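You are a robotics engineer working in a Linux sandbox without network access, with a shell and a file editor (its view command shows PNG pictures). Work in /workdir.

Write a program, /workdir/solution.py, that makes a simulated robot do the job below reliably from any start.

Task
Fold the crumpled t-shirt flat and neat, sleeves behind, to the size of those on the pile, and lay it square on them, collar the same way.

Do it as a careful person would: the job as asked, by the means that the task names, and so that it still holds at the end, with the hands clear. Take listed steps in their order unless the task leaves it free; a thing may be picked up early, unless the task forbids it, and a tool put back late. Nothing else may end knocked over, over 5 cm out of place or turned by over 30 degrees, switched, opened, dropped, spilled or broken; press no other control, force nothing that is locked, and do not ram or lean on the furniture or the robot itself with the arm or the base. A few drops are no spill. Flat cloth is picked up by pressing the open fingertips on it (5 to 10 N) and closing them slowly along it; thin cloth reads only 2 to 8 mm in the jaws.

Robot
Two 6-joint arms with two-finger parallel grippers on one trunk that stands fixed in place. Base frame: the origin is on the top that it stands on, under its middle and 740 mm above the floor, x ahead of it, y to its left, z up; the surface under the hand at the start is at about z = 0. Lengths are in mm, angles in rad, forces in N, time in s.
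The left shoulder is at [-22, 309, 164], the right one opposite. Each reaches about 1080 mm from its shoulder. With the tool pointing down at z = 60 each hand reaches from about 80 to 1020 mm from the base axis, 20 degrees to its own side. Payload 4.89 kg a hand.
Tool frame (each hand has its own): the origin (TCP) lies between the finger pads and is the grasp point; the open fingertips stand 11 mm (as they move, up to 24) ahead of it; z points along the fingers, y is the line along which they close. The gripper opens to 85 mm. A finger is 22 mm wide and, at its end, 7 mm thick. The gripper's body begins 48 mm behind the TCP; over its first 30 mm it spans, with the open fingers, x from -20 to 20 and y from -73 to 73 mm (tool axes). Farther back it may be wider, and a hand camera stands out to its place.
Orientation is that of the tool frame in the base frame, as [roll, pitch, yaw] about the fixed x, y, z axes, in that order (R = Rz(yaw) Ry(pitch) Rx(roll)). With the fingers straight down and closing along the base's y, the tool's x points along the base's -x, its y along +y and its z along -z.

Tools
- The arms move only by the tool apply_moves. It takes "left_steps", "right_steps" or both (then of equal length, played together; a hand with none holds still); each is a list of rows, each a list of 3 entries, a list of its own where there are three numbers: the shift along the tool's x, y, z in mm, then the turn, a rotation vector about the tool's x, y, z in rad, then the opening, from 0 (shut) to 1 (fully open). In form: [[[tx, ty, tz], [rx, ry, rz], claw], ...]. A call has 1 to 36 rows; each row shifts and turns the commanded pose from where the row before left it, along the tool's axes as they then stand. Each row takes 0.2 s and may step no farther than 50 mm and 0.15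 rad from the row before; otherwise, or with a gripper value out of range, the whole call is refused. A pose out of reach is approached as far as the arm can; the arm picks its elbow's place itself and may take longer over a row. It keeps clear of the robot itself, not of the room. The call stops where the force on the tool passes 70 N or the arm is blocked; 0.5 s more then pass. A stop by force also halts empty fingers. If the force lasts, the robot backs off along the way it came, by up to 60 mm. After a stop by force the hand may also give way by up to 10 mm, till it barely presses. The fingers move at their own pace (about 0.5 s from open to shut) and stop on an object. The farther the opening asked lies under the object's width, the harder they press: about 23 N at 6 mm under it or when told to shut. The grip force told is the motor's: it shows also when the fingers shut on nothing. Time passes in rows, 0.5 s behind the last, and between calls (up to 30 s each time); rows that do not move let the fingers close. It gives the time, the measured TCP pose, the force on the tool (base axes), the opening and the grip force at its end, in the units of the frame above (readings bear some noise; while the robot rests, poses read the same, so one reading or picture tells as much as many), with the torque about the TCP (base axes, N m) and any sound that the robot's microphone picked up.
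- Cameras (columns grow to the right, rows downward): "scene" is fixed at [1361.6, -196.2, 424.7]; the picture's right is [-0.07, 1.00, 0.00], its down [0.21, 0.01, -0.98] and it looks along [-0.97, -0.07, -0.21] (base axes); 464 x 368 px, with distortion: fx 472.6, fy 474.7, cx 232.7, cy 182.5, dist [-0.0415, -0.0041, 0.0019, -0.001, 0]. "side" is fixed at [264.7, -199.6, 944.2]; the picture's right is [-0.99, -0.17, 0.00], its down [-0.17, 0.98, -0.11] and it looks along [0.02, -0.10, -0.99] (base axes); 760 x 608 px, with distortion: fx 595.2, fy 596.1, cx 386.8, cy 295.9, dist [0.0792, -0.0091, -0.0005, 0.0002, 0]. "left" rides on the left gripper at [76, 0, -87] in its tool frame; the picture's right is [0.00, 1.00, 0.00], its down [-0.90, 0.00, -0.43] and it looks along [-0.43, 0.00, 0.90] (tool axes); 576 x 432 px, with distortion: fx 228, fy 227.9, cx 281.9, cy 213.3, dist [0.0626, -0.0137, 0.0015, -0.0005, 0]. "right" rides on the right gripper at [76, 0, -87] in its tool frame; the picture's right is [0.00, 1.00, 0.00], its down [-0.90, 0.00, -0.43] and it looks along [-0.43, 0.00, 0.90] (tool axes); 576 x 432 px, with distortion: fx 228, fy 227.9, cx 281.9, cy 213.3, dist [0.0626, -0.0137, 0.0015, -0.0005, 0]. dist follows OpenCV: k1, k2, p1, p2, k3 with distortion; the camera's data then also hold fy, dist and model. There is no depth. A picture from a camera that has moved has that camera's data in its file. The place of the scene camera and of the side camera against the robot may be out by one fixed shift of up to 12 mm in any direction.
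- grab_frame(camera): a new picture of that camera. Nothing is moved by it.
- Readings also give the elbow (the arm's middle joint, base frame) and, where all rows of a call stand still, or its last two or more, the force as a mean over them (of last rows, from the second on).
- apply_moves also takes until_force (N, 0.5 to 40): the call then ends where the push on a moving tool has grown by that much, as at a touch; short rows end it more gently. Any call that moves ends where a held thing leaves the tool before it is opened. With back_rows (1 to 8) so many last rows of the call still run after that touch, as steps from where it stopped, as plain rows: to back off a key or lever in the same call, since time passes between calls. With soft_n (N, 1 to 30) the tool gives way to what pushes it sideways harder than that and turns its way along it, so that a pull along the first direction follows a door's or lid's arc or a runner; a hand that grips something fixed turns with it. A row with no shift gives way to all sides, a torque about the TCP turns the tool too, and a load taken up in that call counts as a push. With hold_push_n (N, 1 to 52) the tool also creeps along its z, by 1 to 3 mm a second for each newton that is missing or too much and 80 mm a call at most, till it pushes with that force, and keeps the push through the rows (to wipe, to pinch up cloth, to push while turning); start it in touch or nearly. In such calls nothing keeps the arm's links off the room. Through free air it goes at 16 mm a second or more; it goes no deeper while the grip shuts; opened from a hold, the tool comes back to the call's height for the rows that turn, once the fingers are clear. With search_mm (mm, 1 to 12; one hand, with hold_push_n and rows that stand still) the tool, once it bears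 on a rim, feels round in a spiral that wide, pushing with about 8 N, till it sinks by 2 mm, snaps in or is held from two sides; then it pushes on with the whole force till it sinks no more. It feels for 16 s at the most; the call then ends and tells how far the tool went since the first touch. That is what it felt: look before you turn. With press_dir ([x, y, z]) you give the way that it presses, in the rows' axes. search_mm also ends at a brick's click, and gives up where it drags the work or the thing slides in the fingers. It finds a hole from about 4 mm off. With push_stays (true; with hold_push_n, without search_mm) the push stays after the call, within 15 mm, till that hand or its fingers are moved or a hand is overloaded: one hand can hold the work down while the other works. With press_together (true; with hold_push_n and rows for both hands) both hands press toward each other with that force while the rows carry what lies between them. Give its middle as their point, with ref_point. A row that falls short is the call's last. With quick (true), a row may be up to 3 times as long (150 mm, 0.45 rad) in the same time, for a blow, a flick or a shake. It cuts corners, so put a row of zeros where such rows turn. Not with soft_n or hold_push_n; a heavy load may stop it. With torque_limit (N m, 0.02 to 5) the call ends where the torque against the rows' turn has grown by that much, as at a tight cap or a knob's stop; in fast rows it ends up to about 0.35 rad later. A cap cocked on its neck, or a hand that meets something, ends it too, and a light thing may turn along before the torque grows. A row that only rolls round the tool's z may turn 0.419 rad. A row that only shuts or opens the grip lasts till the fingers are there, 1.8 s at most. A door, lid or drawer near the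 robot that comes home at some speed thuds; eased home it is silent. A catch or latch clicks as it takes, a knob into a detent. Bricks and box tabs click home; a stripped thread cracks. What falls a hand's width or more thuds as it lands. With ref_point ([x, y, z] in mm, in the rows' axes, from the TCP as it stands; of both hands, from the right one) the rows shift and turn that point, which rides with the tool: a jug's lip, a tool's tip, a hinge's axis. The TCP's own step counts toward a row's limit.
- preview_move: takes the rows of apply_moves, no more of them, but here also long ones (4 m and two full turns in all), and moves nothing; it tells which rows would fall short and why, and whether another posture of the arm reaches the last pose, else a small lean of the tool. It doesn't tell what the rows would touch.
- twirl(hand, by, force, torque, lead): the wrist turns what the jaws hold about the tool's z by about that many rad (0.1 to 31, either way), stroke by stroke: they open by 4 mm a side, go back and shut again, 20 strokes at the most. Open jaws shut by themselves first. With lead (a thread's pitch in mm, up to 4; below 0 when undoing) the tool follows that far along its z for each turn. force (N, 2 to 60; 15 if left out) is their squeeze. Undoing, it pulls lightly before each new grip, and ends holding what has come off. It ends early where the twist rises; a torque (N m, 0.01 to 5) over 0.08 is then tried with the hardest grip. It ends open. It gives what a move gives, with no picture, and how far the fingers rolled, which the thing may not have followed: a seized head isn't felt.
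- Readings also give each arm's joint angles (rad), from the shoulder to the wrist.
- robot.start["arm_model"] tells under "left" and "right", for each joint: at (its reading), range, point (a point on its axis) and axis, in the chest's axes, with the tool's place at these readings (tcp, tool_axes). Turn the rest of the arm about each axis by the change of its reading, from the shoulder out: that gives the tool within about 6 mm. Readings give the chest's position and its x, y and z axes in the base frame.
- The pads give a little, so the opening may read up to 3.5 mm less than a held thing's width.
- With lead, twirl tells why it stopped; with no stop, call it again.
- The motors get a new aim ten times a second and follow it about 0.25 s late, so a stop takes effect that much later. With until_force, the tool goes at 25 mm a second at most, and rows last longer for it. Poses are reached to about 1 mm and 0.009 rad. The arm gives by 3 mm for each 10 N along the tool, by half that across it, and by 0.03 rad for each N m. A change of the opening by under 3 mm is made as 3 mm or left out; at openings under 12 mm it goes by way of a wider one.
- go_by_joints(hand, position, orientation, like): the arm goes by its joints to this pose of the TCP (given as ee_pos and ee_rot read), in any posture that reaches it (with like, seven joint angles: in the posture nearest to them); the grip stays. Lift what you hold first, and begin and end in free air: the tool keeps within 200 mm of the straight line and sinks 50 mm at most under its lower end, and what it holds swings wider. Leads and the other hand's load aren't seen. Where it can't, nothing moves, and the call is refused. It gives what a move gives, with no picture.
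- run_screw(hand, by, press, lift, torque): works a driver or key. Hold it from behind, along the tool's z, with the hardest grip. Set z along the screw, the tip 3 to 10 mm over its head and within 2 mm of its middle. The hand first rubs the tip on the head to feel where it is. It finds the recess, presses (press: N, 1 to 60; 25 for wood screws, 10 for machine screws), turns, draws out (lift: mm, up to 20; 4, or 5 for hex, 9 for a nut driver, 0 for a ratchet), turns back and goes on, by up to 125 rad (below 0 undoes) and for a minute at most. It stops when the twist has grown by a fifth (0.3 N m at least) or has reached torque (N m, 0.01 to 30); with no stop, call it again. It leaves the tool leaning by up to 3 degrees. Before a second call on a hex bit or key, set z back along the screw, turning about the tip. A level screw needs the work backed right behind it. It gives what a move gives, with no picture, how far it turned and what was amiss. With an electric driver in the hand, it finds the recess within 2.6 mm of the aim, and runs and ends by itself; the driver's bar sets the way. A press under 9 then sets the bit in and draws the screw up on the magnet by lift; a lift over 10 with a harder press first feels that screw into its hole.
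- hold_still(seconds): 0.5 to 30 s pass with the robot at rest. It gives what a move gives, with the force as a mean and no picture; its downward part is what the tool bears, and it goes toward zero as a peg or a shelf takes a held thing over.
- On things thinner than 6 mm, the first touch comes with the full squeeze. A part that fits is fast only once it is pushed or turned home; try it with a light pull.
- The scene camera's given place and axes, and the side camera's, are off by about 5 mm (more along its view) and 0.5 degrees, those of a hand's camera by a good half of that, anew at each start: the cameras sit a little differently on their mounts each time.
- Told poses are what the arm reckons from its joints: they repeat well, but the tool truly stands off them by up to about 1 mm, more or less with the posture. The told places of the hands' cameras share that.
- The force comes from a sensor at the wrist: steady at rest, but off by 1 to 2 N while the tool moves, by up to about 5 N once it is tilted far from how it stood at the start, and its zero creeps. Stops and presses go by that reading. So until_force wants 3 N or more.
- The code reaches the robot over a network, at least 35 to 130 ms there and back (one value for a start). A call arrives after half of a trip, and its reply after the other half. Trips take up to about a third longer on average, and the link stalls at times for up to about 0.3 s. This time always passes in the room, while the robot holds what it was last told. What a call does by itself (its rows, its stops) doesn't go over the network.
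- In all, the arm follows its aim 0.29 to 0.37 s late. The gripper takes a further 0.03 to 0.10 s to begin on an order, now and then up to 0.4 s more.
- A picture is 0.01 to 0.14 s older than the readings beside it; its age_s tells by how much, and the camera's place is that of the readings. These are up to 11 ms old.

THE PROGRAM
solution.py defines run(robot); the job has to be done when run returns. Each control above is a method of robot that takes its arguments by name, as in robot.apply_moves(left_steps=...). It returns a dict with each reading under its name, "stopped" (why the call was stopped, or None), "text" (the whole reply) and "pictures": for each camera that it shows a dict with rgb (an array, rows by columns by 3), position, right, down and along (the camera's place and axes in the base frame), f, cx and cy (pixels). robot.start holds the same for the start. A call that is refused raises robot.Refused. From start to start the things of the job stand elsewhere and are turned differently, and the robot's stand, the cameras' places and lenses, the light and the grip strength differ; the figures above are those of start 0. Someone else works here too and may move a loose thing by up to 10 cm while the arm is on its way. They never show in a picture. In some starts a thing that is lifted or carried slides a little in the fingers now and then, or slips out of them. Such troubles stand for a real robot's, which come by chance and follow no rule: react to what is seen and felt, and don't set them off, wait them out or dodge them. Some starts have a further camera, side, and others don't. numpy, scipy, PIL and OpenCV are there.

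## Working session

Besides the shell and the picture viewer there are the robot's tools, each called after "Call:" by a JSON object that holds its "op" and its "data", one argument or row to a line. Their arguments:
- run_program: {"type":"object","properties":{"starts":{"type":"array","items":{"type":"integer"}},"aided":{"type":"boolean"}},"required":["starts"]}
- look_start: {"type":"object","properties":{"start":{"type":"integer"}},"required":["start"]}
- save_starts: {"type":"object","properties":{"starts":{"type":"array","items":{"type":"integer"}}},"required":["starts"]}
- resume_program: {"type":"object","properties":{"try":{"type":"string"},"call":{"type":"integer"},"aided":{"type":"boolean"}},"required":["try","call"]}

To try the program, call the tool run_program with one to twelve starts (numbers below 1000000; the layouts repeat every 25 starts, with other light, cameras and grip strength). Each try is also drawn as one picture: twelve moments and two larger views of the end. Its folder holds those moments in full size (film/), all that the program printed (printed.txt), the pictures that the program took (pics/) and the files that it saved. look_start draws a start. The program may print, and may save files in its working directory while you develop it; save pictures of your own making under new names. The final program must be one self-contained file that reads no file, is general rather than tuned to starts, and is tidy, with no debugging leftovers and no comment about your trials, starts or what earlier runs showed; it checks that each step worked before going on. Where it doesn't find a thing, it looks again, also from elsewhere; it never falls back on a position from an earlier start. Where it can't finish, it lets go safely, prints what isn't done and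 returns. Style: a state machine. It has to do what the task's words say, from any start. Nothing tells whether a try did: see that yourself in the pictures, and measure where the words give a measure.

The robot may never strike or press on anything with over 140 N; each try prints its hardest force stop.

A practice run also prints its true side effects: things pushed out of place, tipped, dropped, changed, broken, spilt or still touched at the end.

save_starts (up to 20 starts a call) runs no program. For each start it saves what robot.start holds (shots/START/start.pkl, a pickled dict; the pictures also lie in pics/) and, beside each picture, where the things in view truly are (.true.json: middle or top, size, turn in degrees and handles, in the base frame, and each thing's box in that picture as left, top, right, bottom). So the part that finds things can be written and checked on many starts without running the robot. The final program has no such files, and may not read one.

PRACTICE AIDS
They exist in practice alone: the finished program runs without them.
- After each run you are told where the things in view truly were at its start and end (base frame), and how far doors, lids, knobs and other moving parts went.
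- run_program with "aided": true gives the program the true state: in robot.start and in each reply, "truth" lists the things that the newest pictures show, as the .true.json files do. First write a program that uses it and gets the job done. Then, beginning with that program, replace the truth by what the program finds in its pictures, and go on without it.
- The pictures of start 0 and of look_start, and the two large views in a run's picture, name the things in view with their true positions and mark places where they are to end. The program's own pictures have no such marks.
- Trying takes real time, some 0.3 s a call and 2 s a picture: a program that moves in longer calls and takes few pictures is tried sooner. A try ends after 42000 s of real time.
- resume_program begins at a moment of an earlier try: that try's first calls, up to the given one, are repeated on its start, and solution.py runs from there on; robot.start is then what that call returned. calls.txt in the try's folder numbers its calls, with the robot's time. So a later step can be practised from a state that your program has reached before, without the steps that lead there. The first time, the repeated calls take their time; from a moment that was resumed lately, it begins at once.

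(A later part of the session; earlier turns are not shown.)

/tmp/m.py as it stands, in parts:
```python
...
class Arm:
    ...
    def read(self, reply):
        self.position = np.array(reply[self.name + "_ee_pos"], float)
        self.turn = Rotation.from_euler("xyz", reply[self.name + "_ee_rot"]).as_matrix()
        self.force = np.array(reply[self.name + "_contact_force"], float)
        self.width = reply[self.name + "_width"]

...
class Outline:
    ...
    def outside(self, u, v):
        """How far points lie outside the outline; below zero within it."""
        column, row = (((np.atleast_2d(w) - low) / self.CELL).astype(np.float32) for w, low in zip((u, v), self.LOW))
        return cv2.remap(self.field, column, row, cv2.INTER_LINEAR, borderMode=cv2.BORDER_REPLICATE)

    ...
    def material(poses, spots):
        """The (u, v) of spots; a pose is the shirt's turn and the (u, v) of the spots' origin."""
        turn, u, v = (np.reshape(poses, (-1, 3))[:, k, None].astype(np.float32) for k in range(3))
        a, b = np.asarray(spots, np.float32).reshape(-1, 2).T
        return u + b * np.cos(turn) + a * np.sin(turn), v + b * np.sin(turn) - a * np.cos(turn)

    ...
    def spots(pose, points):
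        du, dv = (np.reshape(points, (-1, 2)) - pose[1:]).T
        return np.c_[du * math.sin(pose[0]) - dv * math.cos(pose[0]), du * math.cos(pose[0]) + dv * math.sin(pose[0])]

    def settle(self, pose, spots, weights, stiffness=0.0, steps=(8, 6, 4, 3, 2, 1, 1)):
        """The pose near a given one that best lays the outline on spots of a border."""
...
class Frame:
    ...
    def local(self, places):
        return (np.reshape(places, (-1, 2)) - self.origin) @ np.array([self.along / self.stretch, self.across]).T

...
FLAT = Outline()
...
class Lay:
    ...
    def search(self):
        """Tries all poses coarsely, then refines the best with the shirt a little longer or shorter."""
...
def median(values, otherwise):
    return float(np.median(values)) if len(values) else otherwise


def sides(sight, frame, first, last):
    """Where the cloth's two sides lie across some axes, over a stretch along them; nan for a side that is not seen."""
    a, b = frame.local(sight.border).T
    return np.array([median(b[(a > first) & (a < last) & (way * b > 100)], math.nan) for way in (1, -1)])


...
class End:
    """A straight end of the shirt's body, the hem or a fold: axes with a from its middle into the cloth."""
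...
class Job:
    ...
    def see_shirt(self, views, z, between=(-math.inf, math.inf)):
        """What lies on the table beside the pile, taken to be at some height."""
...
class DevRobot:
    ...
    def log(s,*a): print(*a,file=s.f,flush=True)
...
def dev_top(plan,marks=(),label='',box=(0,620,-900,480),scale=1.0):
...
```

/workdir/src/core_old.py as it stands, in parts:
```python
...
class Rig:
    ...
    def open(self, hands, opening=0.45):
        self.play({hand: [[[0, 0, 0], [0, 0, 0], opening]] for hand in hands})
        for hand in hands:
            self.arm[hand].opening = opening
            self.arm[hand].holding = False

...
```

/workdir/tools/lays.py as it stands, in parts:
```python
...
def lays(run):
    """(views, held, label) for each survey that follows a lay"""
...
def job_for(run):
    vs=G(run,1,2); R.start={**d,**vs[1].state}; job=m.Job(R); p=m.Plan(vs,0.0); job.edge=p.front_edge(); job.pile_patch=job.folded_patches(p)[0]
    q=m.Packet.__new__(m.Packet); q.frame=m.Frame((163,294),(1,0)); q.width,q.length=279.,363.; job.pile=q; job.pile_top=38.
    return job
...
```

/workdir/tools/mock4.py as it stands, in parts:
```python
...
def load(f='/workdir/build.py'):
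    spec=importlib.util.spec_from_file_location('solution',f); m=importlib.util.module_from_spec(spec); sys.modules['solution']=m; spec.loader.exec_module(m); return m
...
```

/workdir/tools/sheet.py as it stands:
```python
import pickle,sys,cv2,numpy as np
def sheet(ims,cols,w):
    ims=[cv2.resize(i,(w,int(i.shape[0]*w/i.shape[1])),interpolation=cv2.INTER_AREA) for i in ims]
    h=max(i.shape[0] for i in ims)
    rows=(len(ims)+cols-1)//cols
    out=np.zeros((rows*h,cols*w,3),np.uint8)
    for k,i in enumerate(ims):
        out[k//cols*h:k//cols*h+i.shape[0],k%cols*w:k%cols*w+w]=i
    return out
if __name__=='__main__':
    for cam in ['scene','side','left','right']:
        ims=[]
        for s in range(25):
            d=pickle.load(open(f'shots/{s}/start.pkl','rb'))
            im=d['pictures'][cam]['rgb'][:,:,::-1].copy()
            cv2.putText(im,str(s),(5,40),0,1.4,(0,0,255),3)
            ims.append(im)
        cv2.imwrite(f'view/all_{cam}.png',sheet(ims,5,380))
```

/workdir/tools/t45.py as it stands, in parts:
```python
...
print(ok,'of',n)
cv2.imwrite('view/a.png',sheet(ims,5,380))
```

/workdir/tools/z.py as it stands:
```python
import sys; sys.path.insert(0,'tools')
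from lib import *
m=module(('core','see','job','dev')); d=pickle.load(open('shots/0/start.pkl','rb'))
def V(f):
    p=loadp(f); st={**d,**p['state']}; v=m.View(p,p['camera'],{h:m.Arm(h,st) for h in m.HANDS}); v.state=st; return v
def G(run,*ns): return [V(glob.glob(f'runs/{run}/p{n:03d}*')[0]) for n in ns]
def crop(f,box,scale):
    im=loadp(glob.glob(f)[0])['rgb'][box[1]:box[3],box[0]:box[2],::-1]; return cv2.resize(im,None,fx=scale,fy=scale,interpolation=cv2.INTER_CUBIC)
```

```bash
cd /workdir; cat tools/lib.py | head -40; cat > tools/t47.py <<'E'
exec(open('tools/lays.py').read())
import ast
items=[]
for run in sorted(os.listdir('runs')):
    if run[:3] not in('021','022','023','024'): continue
    try: L=open(f'runs/{run}/log.txt').read().split('\n')
    except: continue
    last=None
    for l in L:
        g=re.search(r'pic (\d+) left take_side (.*)',l)
        if g: last=(int(g[1]),ast.literal_eval(g[2])[0] if g[2].strip() else None)
        if 'take_side>' in l and last:
            items.append((run,last[0],last[1],l.strip())); last=None
out=[]
for run,n,t,l in items:
    job=job_for(run)
    if not job.see_shirt(G(run,n),4.0): continue
    out.append((run,n,t,l,job.sight))
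    print(run,n,l)
import copy
pickle.dump([(r,n,t,l,s.border,s.rim,s.middle,m.dev_top(s.plan,[],'',box=(100,600,-700,200))) for r,n,t,l,s in out],open('view/sides.pkl','wb'))
E
time python3 tools/t47.py
```

```text
import sys,pickle,glob,cv2,re,types,time,numpy as np
sys.path.insert(0,'/workdir/tools')
from sheet import sheet
def module(parts=('core','see','job')):
    m=types.ModuleType('m'); exec(compile(''.join(open(f'/workdir/src/{p}.py').read() for p in parts),'/tmp/m.py','exec'),m.__dict__)
    open('/tmp/m.py','w').write(''.join(open(f'/workdir/src/{p}.py').read() for p in parts)); return m
def loadp(f):
    p=pickle.load(open(f,'rb'))
    if 'png' in p: p['rgb']=cv2.imdecode(p['png'],1)
    return p
def loadview(f,mod):
    p=loadp(f); st=p['state']
    arms={h:mod.Arm(h,st) for h in mod.HANDS}
    v=mod.View(p,p['camera'],arms); v.state=st; v.arms=arms
    return v
def top(plan,marks=(),scale=1.0,label='',box=(0,620,-900,250),gain=1.0,im=None):
    im=np.clip(plan.colour*[215,208,190]*gain,0,255).astype('u1') if im is None else im
    i0,i1=[int((x-plan.LOW[0])/2) for x in box[:2]]; j0,j1=[int((y-plan.LOW[1])/2) for y in box[2:]]
    im=im[i0:i1,j0:j1][::-1,::-1,::-1].copy()
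    im=cv2.resize(im,None,fx=scale,fy=scale,interpolation=cv2.INTER_AREA if scale<1 else cv2.INTER_CUBIC)
    def px(p): return (int(((box[3]-p[1])/2-0.5)*scale),int(((box[1]-p[0])/2-0.5)*scale))
    for x in range(-300,1000,100):
        for y in range(-1100,800,100): cv2.circle(im,px((x,y)),1,(0,0,255),-1)
        cv2.putText(im,str(x),(2,px((x,0))[1]+3),0,0.33,(0,200,255),1)
    for y in range(-1100,800,100): cv2.putText(im,str(y),(px((0,y))[0]-12,im.shape[0]-3),0,0.33,(0,200,255),1)
    for m in marks:
        if isinstance(m[0],str):
            c=m[2] if len(m)>2 else (0,255,255)
            cv2.circle(im,px(m[1]),3,c,1); cv2.putText(im,m[0],(px(m[1])[0]+4,px(m[1])[1]-3),0,0.4,c,1)
        else:
            cv2.polylines(im,[np.array([px(q) for q in m[0]])],True,m[1],1)
    cv2.putText(im,label,(30,14),0,0.5,(255,0,255),1)
    return im
def truthmarks(st):
    t=[t for t in (st.get('truth') or []) if 'neck' in t]
    if not t: return []
    return [(n,c) for n,c in zip(['HR','HL','SL','SR','N'],t[0]['own_corners']+[t[0]['neck']])]
def laymarks(m,lay):
    O=m.FLAT.corners; O=np.concatenate([np.linspace(a,b,20) for a,b in zip(O,np.roll(O,-1,0))])
    return [([lay.place(p) for p in O],(0,255,0))]
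023_start75 25 8 t=201.2 take_side>None w 486 st 500 l 382 sk 0.032 as -7 mis 1.9
023_start76 18 5 t=143.9 take_side>survey w 354 st 142 l 350 sk -0.050 as -17 mis 8.6
023_start77 22 6 t=152.9 take_side>turn_about w 482 st 488 l 380 sk 0.036 as 3 mis 2.2
023_start78 18 5 t=140.0 take_side>turn_about w 448 st 412 l 347 sk -0.107 as 10 mis 3.7
023_start79 19 6 t=186.1 take_side>turn_about w 458 st 192 l 379 sk 0.011 as -4 mis 1.1
023_start80 22 6 t=161.9 take_side>turn_about w 475 st 478 l 356 sk 0.021 as -4 mis 4.1
023_start81 18 5 t=136.8 take_side>turn_about w 472 st 458 l 362 sk 0.025 as -4 mis 3.2
023_start83 26 6 t=143.7 take_side>turn_about w 486 st 494 l 382 sk -0.050 as 12 mis 2.7
023_start84 18 5 t=143.5 take_side>turn_about w 472 st 414 l 367 sk -0.057 as -3 mis 1.3
023_start86 18 5 t=146.3 take_side>turn_about w 464 st 476 l 378 sk -0.007 as -1 mis 0.7
023_start87 22 6 t=150.2 take_side>turn_about w 474 st 478 l 378 sk 0.050 as -2 mis 2.4
024_start89 23 6 t=164.4 take_side>take_sleeves w 480 st 464 l 346 sk 0.071 as -34 mis 9.7
024_start90 25 6 t=157.8 take_side>turn_about w 486 st 484 l 361 sk -0.014 as 13 mis 2.8
024_start92 27 6 t=184.5 take_side>turn_about w 476 st 488 l 353 sk 0.011 as 1 mis 3.6
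024_start94 27 6 t=172.4 take_side>turn_about w 481 st 498 l 362 sk 0.036 as -2 mis 2.8
024_start95 25 6 t=170.8 take_side>turn_about w 482 st 410 l 375 sk -0.007 as 0 mis 2.1
024_start96 25 6 t=143.8 take_side>take_sleeves w 484 st 486 l 350 sk 0.121 as -32 mis 9.8
024_start96 44 9 t=240.8 take_side>None w 480 st 488 l 356 sk 0.021 as -4 mis 4.0
024_start98 27 6 t=173.2 take_side>turn_about w 477 st 482 l 347 sk 0.039 as 3 mis 4.8
024_start99 25 6 t=168.7 take_side>turn_about w 486 st 482 l 362 sk 0.011 as 0 mis 3.7
real	0m5.126s
user	0m4.634s
sys	0m0.556s
```

```bash
cd /workdir; python3 - <<'E'
import pickle,cv2,numpy as np
it=pickle.load(open('view/sides.pkl','rb'))
ims=[]
for r,n,t,l,b,rim,mid,im in it:
    im=im.copy(); cv2.putText(im,r[:3]+'_'+r[-2:]+' '+l[l.index('>'):][:14],(4,14),0,0.45,(255,0,255),1); ims.append(im)
rows=[np.hstack(ims[i:i+4]) for i in range(0,20,4)]
cv2.imwrite('view/a.png',np.vstack(rows)); print(np.vstack(rows).shape)
E
```

```text
(1250, 1800, 3)
```

View /workdir/view/a.png

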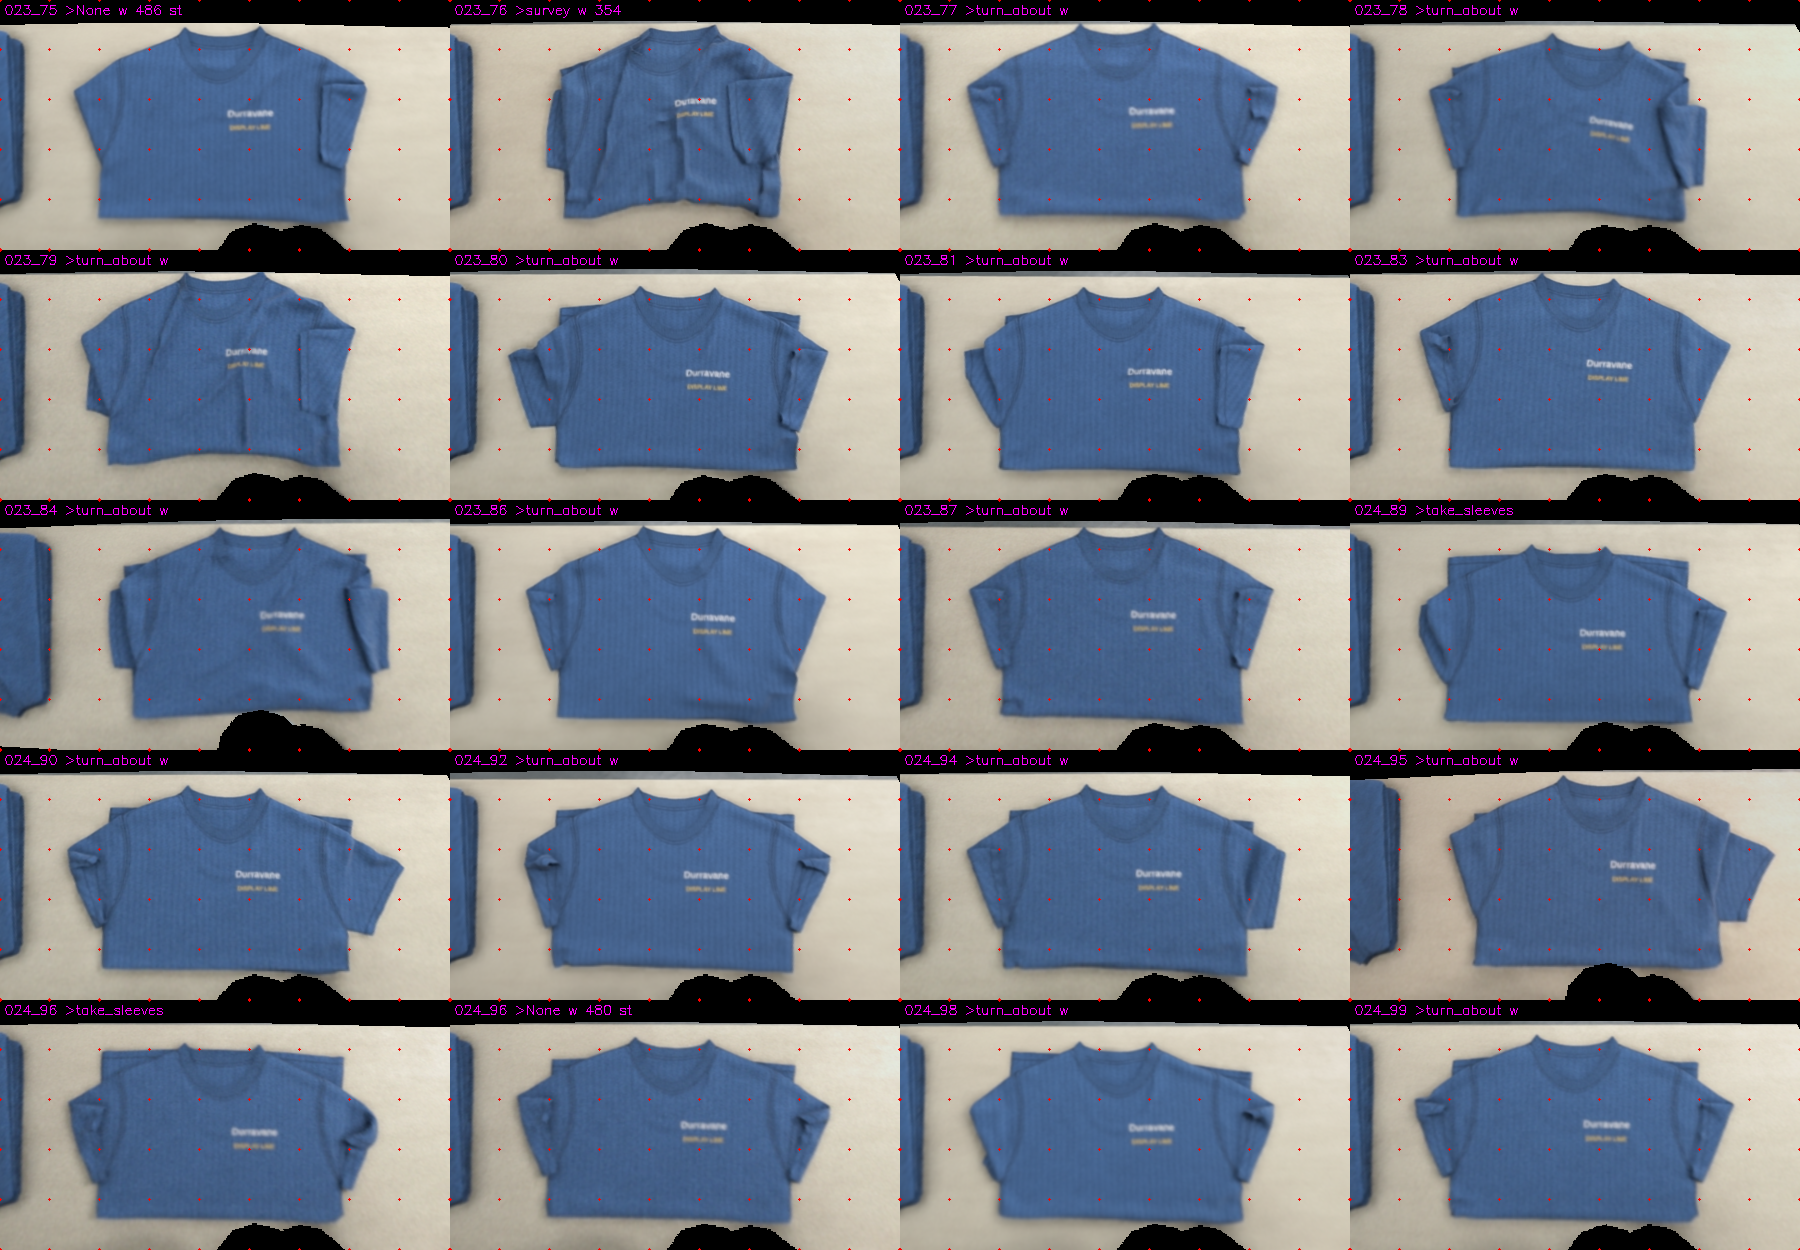

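```bash
cd /workdir; cat > tools/t48.py <<'E'
exec(open('tools/z.py').read())
import math
it=pickle.load(open('view/sides.pkl','rb'))
for r,n,t,l,b,rim,mid,im in it:
    S=types.SimpleNamespace(border=b,rim=rim,middle=mid)
    fold=m.End(S,0.0,55); sp=fold.frame.local(b)
    loc=fold.frame.local(np.array(t)[:,:2])
    tips=np.array([sp[np.argmax(sp[:,0]-999*(np.abs(sp[:,1]-way*78)>50))] for way in(1,-1)])
    c=tips.mean(0)
    near=sp[(np.abs(sp[:,1]-c[1])<100)&(sp[:,0]>c[0]-60)]
    pose=m.FLAT.settle(np.array([0,0,0.]),near-c,np.ones(len(near)))
    mis=np.abs(m.FLAT.outside(*m.FLAT.material(pose,near-c))).mean()
    top=m.FLAT.spots(pose,[0,0])[0]+c
    hem=[m.median(sp[(np.abs(sp[:,1]-way*212)<16)&(sp[:,0]>230),0],np.nan) for way in(1,-1)]
    print(r[:3],r[-2:],'true L %.0f Nb %.0f hem'%(loc[4,0]+17,loc[4,1]),loc[:2,0].round(),'| tips',c.round(),'gap %.0f da %.0f'%(tips[0,1]-tips[1,1],tips[0,0]-tips[1,0]),'| fit',top.round(),'sk %.3f mis %.1f'%(pose[0],mis),'hem',np.round(hem),'w %.0f st %.0f'%(fold.width,fold.straight))
E
python3 tools/t48.py
```

```text
023 75 true L 376 Nb -5 hem [295. 281.] | tips [361.  36.] gap 132 da 1 | fit [373.  30.] sk -0.039 mis 2.8 hem [317. 311.] w 486 st 500
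023 76 true L 381 Nb 57 hem [289. 271.] | tips [194.  11.] gap 80 da -323 | fit [194.  11.] sk 0.000 mis 150.2 hem [319. 238.] w 354 st 142
023 77 true L 376 Nb -14 hem [296. 280.] | tips [362.  18.] gap 134 da 1 | fit [374.  -3.] sk 0.039 mis 0.8 hem [310. 312.] w 482 st 488
023 78 true L 349 Nb 31 hem [282. 308.] | tips [348.  27.] gap 156 da -9 | fit [345.  28.] sk -0.086 mis 1.5 hem [278. 290.] w 448 st 412Traceback (most recent call last):
  File "/workdir/tools/t48.py", line 11, in <module>
    pose=m.FLAT.settle(np.array([0,0,0.]),near-c,np.ones(len(near)))
  File "/tmp/m.py", line 405, in settle
    costs = np.minimum(np.abs(self.outside(*self.material(tries, spots))), 10 + 2 * step) @ weights
                              ~~~~~~~~~~~~^^^^^^^^^^^^^^^^^^^^^^^^^^^^^^
  File "/tmp/m.py", line 382, in outside
    return cv2.remap(self.field, column, row, cv2.INTER_LINEAR, borderMode=cv2.BORDER_REPLICATE)
           ~~~~~~~~~^^^^^^^^^^^^^^^^^^^^^^^^^^^^^^^^^^^^^^^^^^^^^^^^^^^^^^^^^^^^^^^^^^^^^^^^^^^^
cv2.error: OpenCV(4.12.0) /io/opencv/modules/imgproc/src/imgwarp.cpp:1703: error: (-215:Assertion failed) !_map1.empty() in function 'remap'
```

```bash
cd /workdir; sed -i 's/sp=fold.frame.local(b)/sp=fold.frame.local(rim)/' tools/t48.py; python3 tools/t48.py
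```

```text
023 75 true L 376 Nb -5 hem [295. 281.] | tips [379.  -4.] gap 148 da 5 | fit [377.  -6.] sk 0.039 mis 1.0 hem [317. 311.] w 486 st 500
023 76 true L 381 Nb 57 hem [289. 271.] | tips [366.  46.] gap 148 da 21 | fit [380.  62.] sk 0.046 mis 3.6 hem [319. 238.] w 354 st 142
023 77 true L 376 Nb -14 hem [296. 280.] | tips [378. -15.] gap 148 da 3 | fit [374. -15.] sk 0.032 mis 1.2 hem [310. 312.] w 482 st 488
023 78 true L 349 Nb 31 hem [282. 308.] | tips [349.  29.] gap 152 da -11 | fit [345.  30.] sk -0.075 mis 1.6 hem [278. 290.] w 448 st 412
023 79 true L 378 Nb -1 hem [293. 276.] | tips [379.   0.] gap 154 da 2 | fit [378.  -4.] sk 0.046 mis 0.9 hem [303. 306.] w 458 st 192
023 80 true L 354 Nb -5 hem [309. 306.] | tips [357.  -3.] gap 150 da -1 | fit [353.  -3.] sk -0.014 mis 1.1 hem [310. 315.] w 475 st 478
023 81 true L 363 Nb -0 hem [303. 294.] | tips [361.  -3.] gap 148 da 5 | fit [357.  -4.] sk 0.014 mis 1.4 hem [300. 302.] w 472 st 468
023 83 true L 378 Nb 9 hem [284. 291.] | tips [379.   8.] gap 146 da -10 | fit [376.   9.] sk -0.064 mis 1.3 hem [309. 317.] w 486 st 494
023 84 true L 366 Nb 20 hem [300. 304.] | tips [363.  21.] gap 148 da -8 | fit [363.  21.] sk -0.046 mis 0.8 hem [305. 303.] w 472 st 414
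023 86 true L 385 Nb -3 hem [303. 286.] | tips [378.   4.] gap 146 da -1 | fit [379.   4.] sk -0.014 mis 1.0 hem [306. 308.] w 464 st 476
023 87 true L 383 Nb -13 hem [294. 291.] | tips [377. -14.] gap 148 da 8 | fit [374. -14.] sk 0.046 mis 1.1 hem [311. 306.] w 474 st 478
024 89 true L 345 Nb 4 hem [323. 318.] | tips [346.  -0.] gap 148 da -3 | fit [346.  -1.] sk -0.011 mis 1.3 hem [320. 325.] w 480 st 464
024 90 true L 360 Nb -6 hem [318. 299.] | tips [360.  -7.] gap 144 da -3 | fit [357.  -7.] sk -0.025 mis 1.2 hem [305. 318.] w 486 st 484
024 92 true L 360 Nb -6 hem [312. 319.] | tips [352.  -4.] gap 148 da 1 | fit [349.  -5.] sk 0.007 mis 1.2 hem [309. 304.] w 476 st 488
024 94 true L 360 Nb -15 hem [306. 298.] | tips [361. -11.] gap 150 da 1 | fit [359. -12.] sk 0.021 mis 0.9 hem [301. 306.] w 481 st 498
024 95 true L 369 Nb -1 hem [293. 289.] | tips [374.   2.] gap 150 da -0 | fit [371.   2.] sk -0.004 mis 1.0 hem [307. 306.] w 482 st 410
024 96 true L 343 Nb 2 hem [326. 325.] | tips [343.   1.] gap 150 da -1 | fit [346.   1.] sk -0.004 mis 2.4 hem [325. 327.] w 484 st 486
024 96 true L 355 Nb 2 hem [308. 311.] | tips [354.  -2.] gap 148 da 1 | fit [352.  -1.] sk -0.007 mis 1.0 hem [311. 308.] w 480 st 488
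024 98 true L 352 Nb -13 hem [330. 300.] | tips [349. -18.] gap 146 da 2 | fit [346. -18.] sk 0.011 mis 1.2 hem [300. 313.] w 477 st 482
024 99 true L 363 Nb -4 hem [312. 315.] | tips [360.  -2.] gap 152 da -1 | fit [359.  -3.] sk -0.004 mis 1.0 hem [314. 312.] w 486 st 482
```

```bash
cd /workdir; grep -h FINAL runs/024*/log.txt | cut -c1-700; cat tools/t40.py; cat shots/0/pics/*side*.true.json | head -60; cat runs/024_start90/printed.txt
```

```text
FINAL {'name': 'blue work t-shirt', 'centre': [355.0, 295.0, 49.0], 'corners': [[521.0, 169.0, 51.0], [514.0, 433.0, 64.0], [183.0, 429.0, 50.0], [192.0, 148.0, 55.0]], 'top_z': 81.0, 'own_corners': [[199.0, 226.0, 41.0], [228.0, 305.0, 41.0], [312.0, 227.0, 40.0], [303.0, 338.0, 49.0]], 'lies_open': 0.29, 'neck': [171.0, 293.0, 41.0]}
FINAL {'name': 'blue work t-shirt', 'centre': [361.0, 299.0, 50.0], 'corners': [[514.0, 162.0, 65.0], [524.0, 437.0, 54.0], [199.0, 437.0, 49.0], [199.0, 153.0, 53.0]], 'top_z': 75.0, 'own_corners': [[203.0, 250.0, 41.0], [219.0, 326.0, 41.0], [328.0, 241.0, 40.0], [305.0, 357.0, 49.0]], 'lies_open': 0.28, 'neck': [182.0, 296.0, 41.0]}
FINAL {'name': 'blue work t-shirt', 'centre': [373.0, 296.0, 49.0], 'corners': [[520.0, 157.0, 66.0], [545.0, 436.0, 54.0], [206.0, 432.0, 50.0], [199.0, 152.0, 51.0]], 'top_z': 75.0, 'own_corners': [[209.0, 234.0, 41.0], [257.0, 311.0, 41.0], [347.0, 238.0, 40.0], [307.0, 353.0, 49.0]], 'lies_open': 0.29, 'neck': [186.0, 297.0, 41.0]}
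FINAL {'name': 'blue work t-shirt', 'centre': [366.0, 244.0, 49.0], 'corners': [[526.0, 110.0, 67.0], [530.0, 374.0, 57.0], [188.0, 381.0, 48.0], [195.0, 97.0, 48.0]], 'top_z': 76.0, 'own_corners': [[226.0, 212.0, 41.0], [239.0, 280.0, 41.0], [318.0, 179.0, 40.0], [305.0, 304.0, 48.0]], 'lies_open': 0.3, 'neck': [175.0, 246.0, 41.0]}
FINAL {'name': 'blue work t-shirt', 'centre': [356.0, 294.0, 49.0], 'corners': [[514.0, 155.0, 63.0], [514.0, 429.0, 60.0], [198.0, 432.0, 50.0], [186.0, 150.0, 53.0]], 'top_z': 88.0, 'own_corners': [[178.0, 208.0, 41.0], [225.0, 298.0, 41.0], [315.0, 234.0, 40.0], [305.0, 345.0, 49.0]], 'lies_open': 0.28, 'neck': [178.0, 287.0, 45.0]}
FINAL {'name': 'blue work t-shirt', 'centre': [360.0, 295.0, 50.0], 'corners': [[517.0, 161.0, 64.0], [524.0, 430.0, 46.0], [198.0, 433.0, 48.0], [196.0, 148.0, 53.0]], 'top_z': 80.0, 'own_corners': [[205.0, 238.0, 41.0], [221.0, 320.0, 41.0], [331.0, 237.0, 40.0], [300.0, 351.0, 49.0]], 'lies_open': 0.29, 'neck': [178.0, 293.0, 41.0]}
import sys; sys.path.insert(0,'tools')
from z import *
import re,ast
def top(views,z,box,sc=2):
    xs=np.arange(box[0],box[1],1/sc); ys=np.arange(box[2],box[3],1/sc)
    g=np.stack(np.broadcast_arrays(xs[:,None],ys[None,:],z),-1).astype('f4')
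    u,v,ok=views.project(g)
    return cv2.remap(views.rgb,u.astype('f4'),v.astype('f4'),cv2.INTER_CUBIC)[:,:,::-1].copy()
ims=[]
for run in sys.argv[1:]:
    f=sorted(glob.glob(f'runs/{run}/p*_inspect_left.pkl'))
    if not f: continue
    v=V(f[-1]); log=open(f'runs/{run}/log.txt').read()
    t=ast.literal_eval(re.search(r'FINAL (.*)',log).group(1))
    py=244 if int(run.split('start')[1])%25 in(9,20) else 294
    box=(130,590,py-190,py+190); sc=1.25
    im=top(v,55.,box,sc)
    px=lambda p:(int((p[1]-box[2])*sc),int((p[0]-box[0])*sc))
    cv2.rectangle(im,px((347-186,py-143)),px((347+186,py+143)),(0,128,255),1)
    cv2.polylines(im,[np.array([px(c) for c in t['corners']])],True,(0,255,0),1)
    for n,c in zip(['HR','HL','SL','SR','N'],t['own_corners']+[t['neck']]):
        cv2.circle(im,px(c),3,(0,255,255),1); cv2.putText(im,n,px(c),0,0.4,(0,255,255),1)
    cv2.putText(im,run,(4,14),0,0.5,(255,0,255),1)
    print(run,{k:v for k,v in t.items() if k!='name'})
    print(re.findall(r'pile \[.*',log))
    ims.append(im)
from sheet import sheet
cv2.imwrite('view/a.png',sheet(ims,4,ims[0].shape[1]))
{"time_s": 0.0, "things": [{"name": "blue work t-shirt", "centre": [309.0, -197.0, 16.0], "corners": [[504.0, -195.0, 24.0], [330.0, 41.0, 23.0], [157.0, -327.0, 41.0], [392.0, -402.0, 30.0]], "top_z": 62.0, "own_corners": [[358.0, -182.0, 36.0], [266.0, -102.0, 38.0], [250.0, -196.0, 35.0], [386.0, -224.0, 43.0]], "lies_open": 0.3, "neck": [216.0, -293.0, 35.0], "box": [231, 219, 469, 518]}, {"name": "folded blue t-shirt", "centre": [347.0, 294.0, 29.0], "size": [286.0, 372.0, 20.0], "yaw": 91.0, "tilt": 0, "foot_top_z": [20.0, 39.0], "box": [166, 585, 342, 612]}]}
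```

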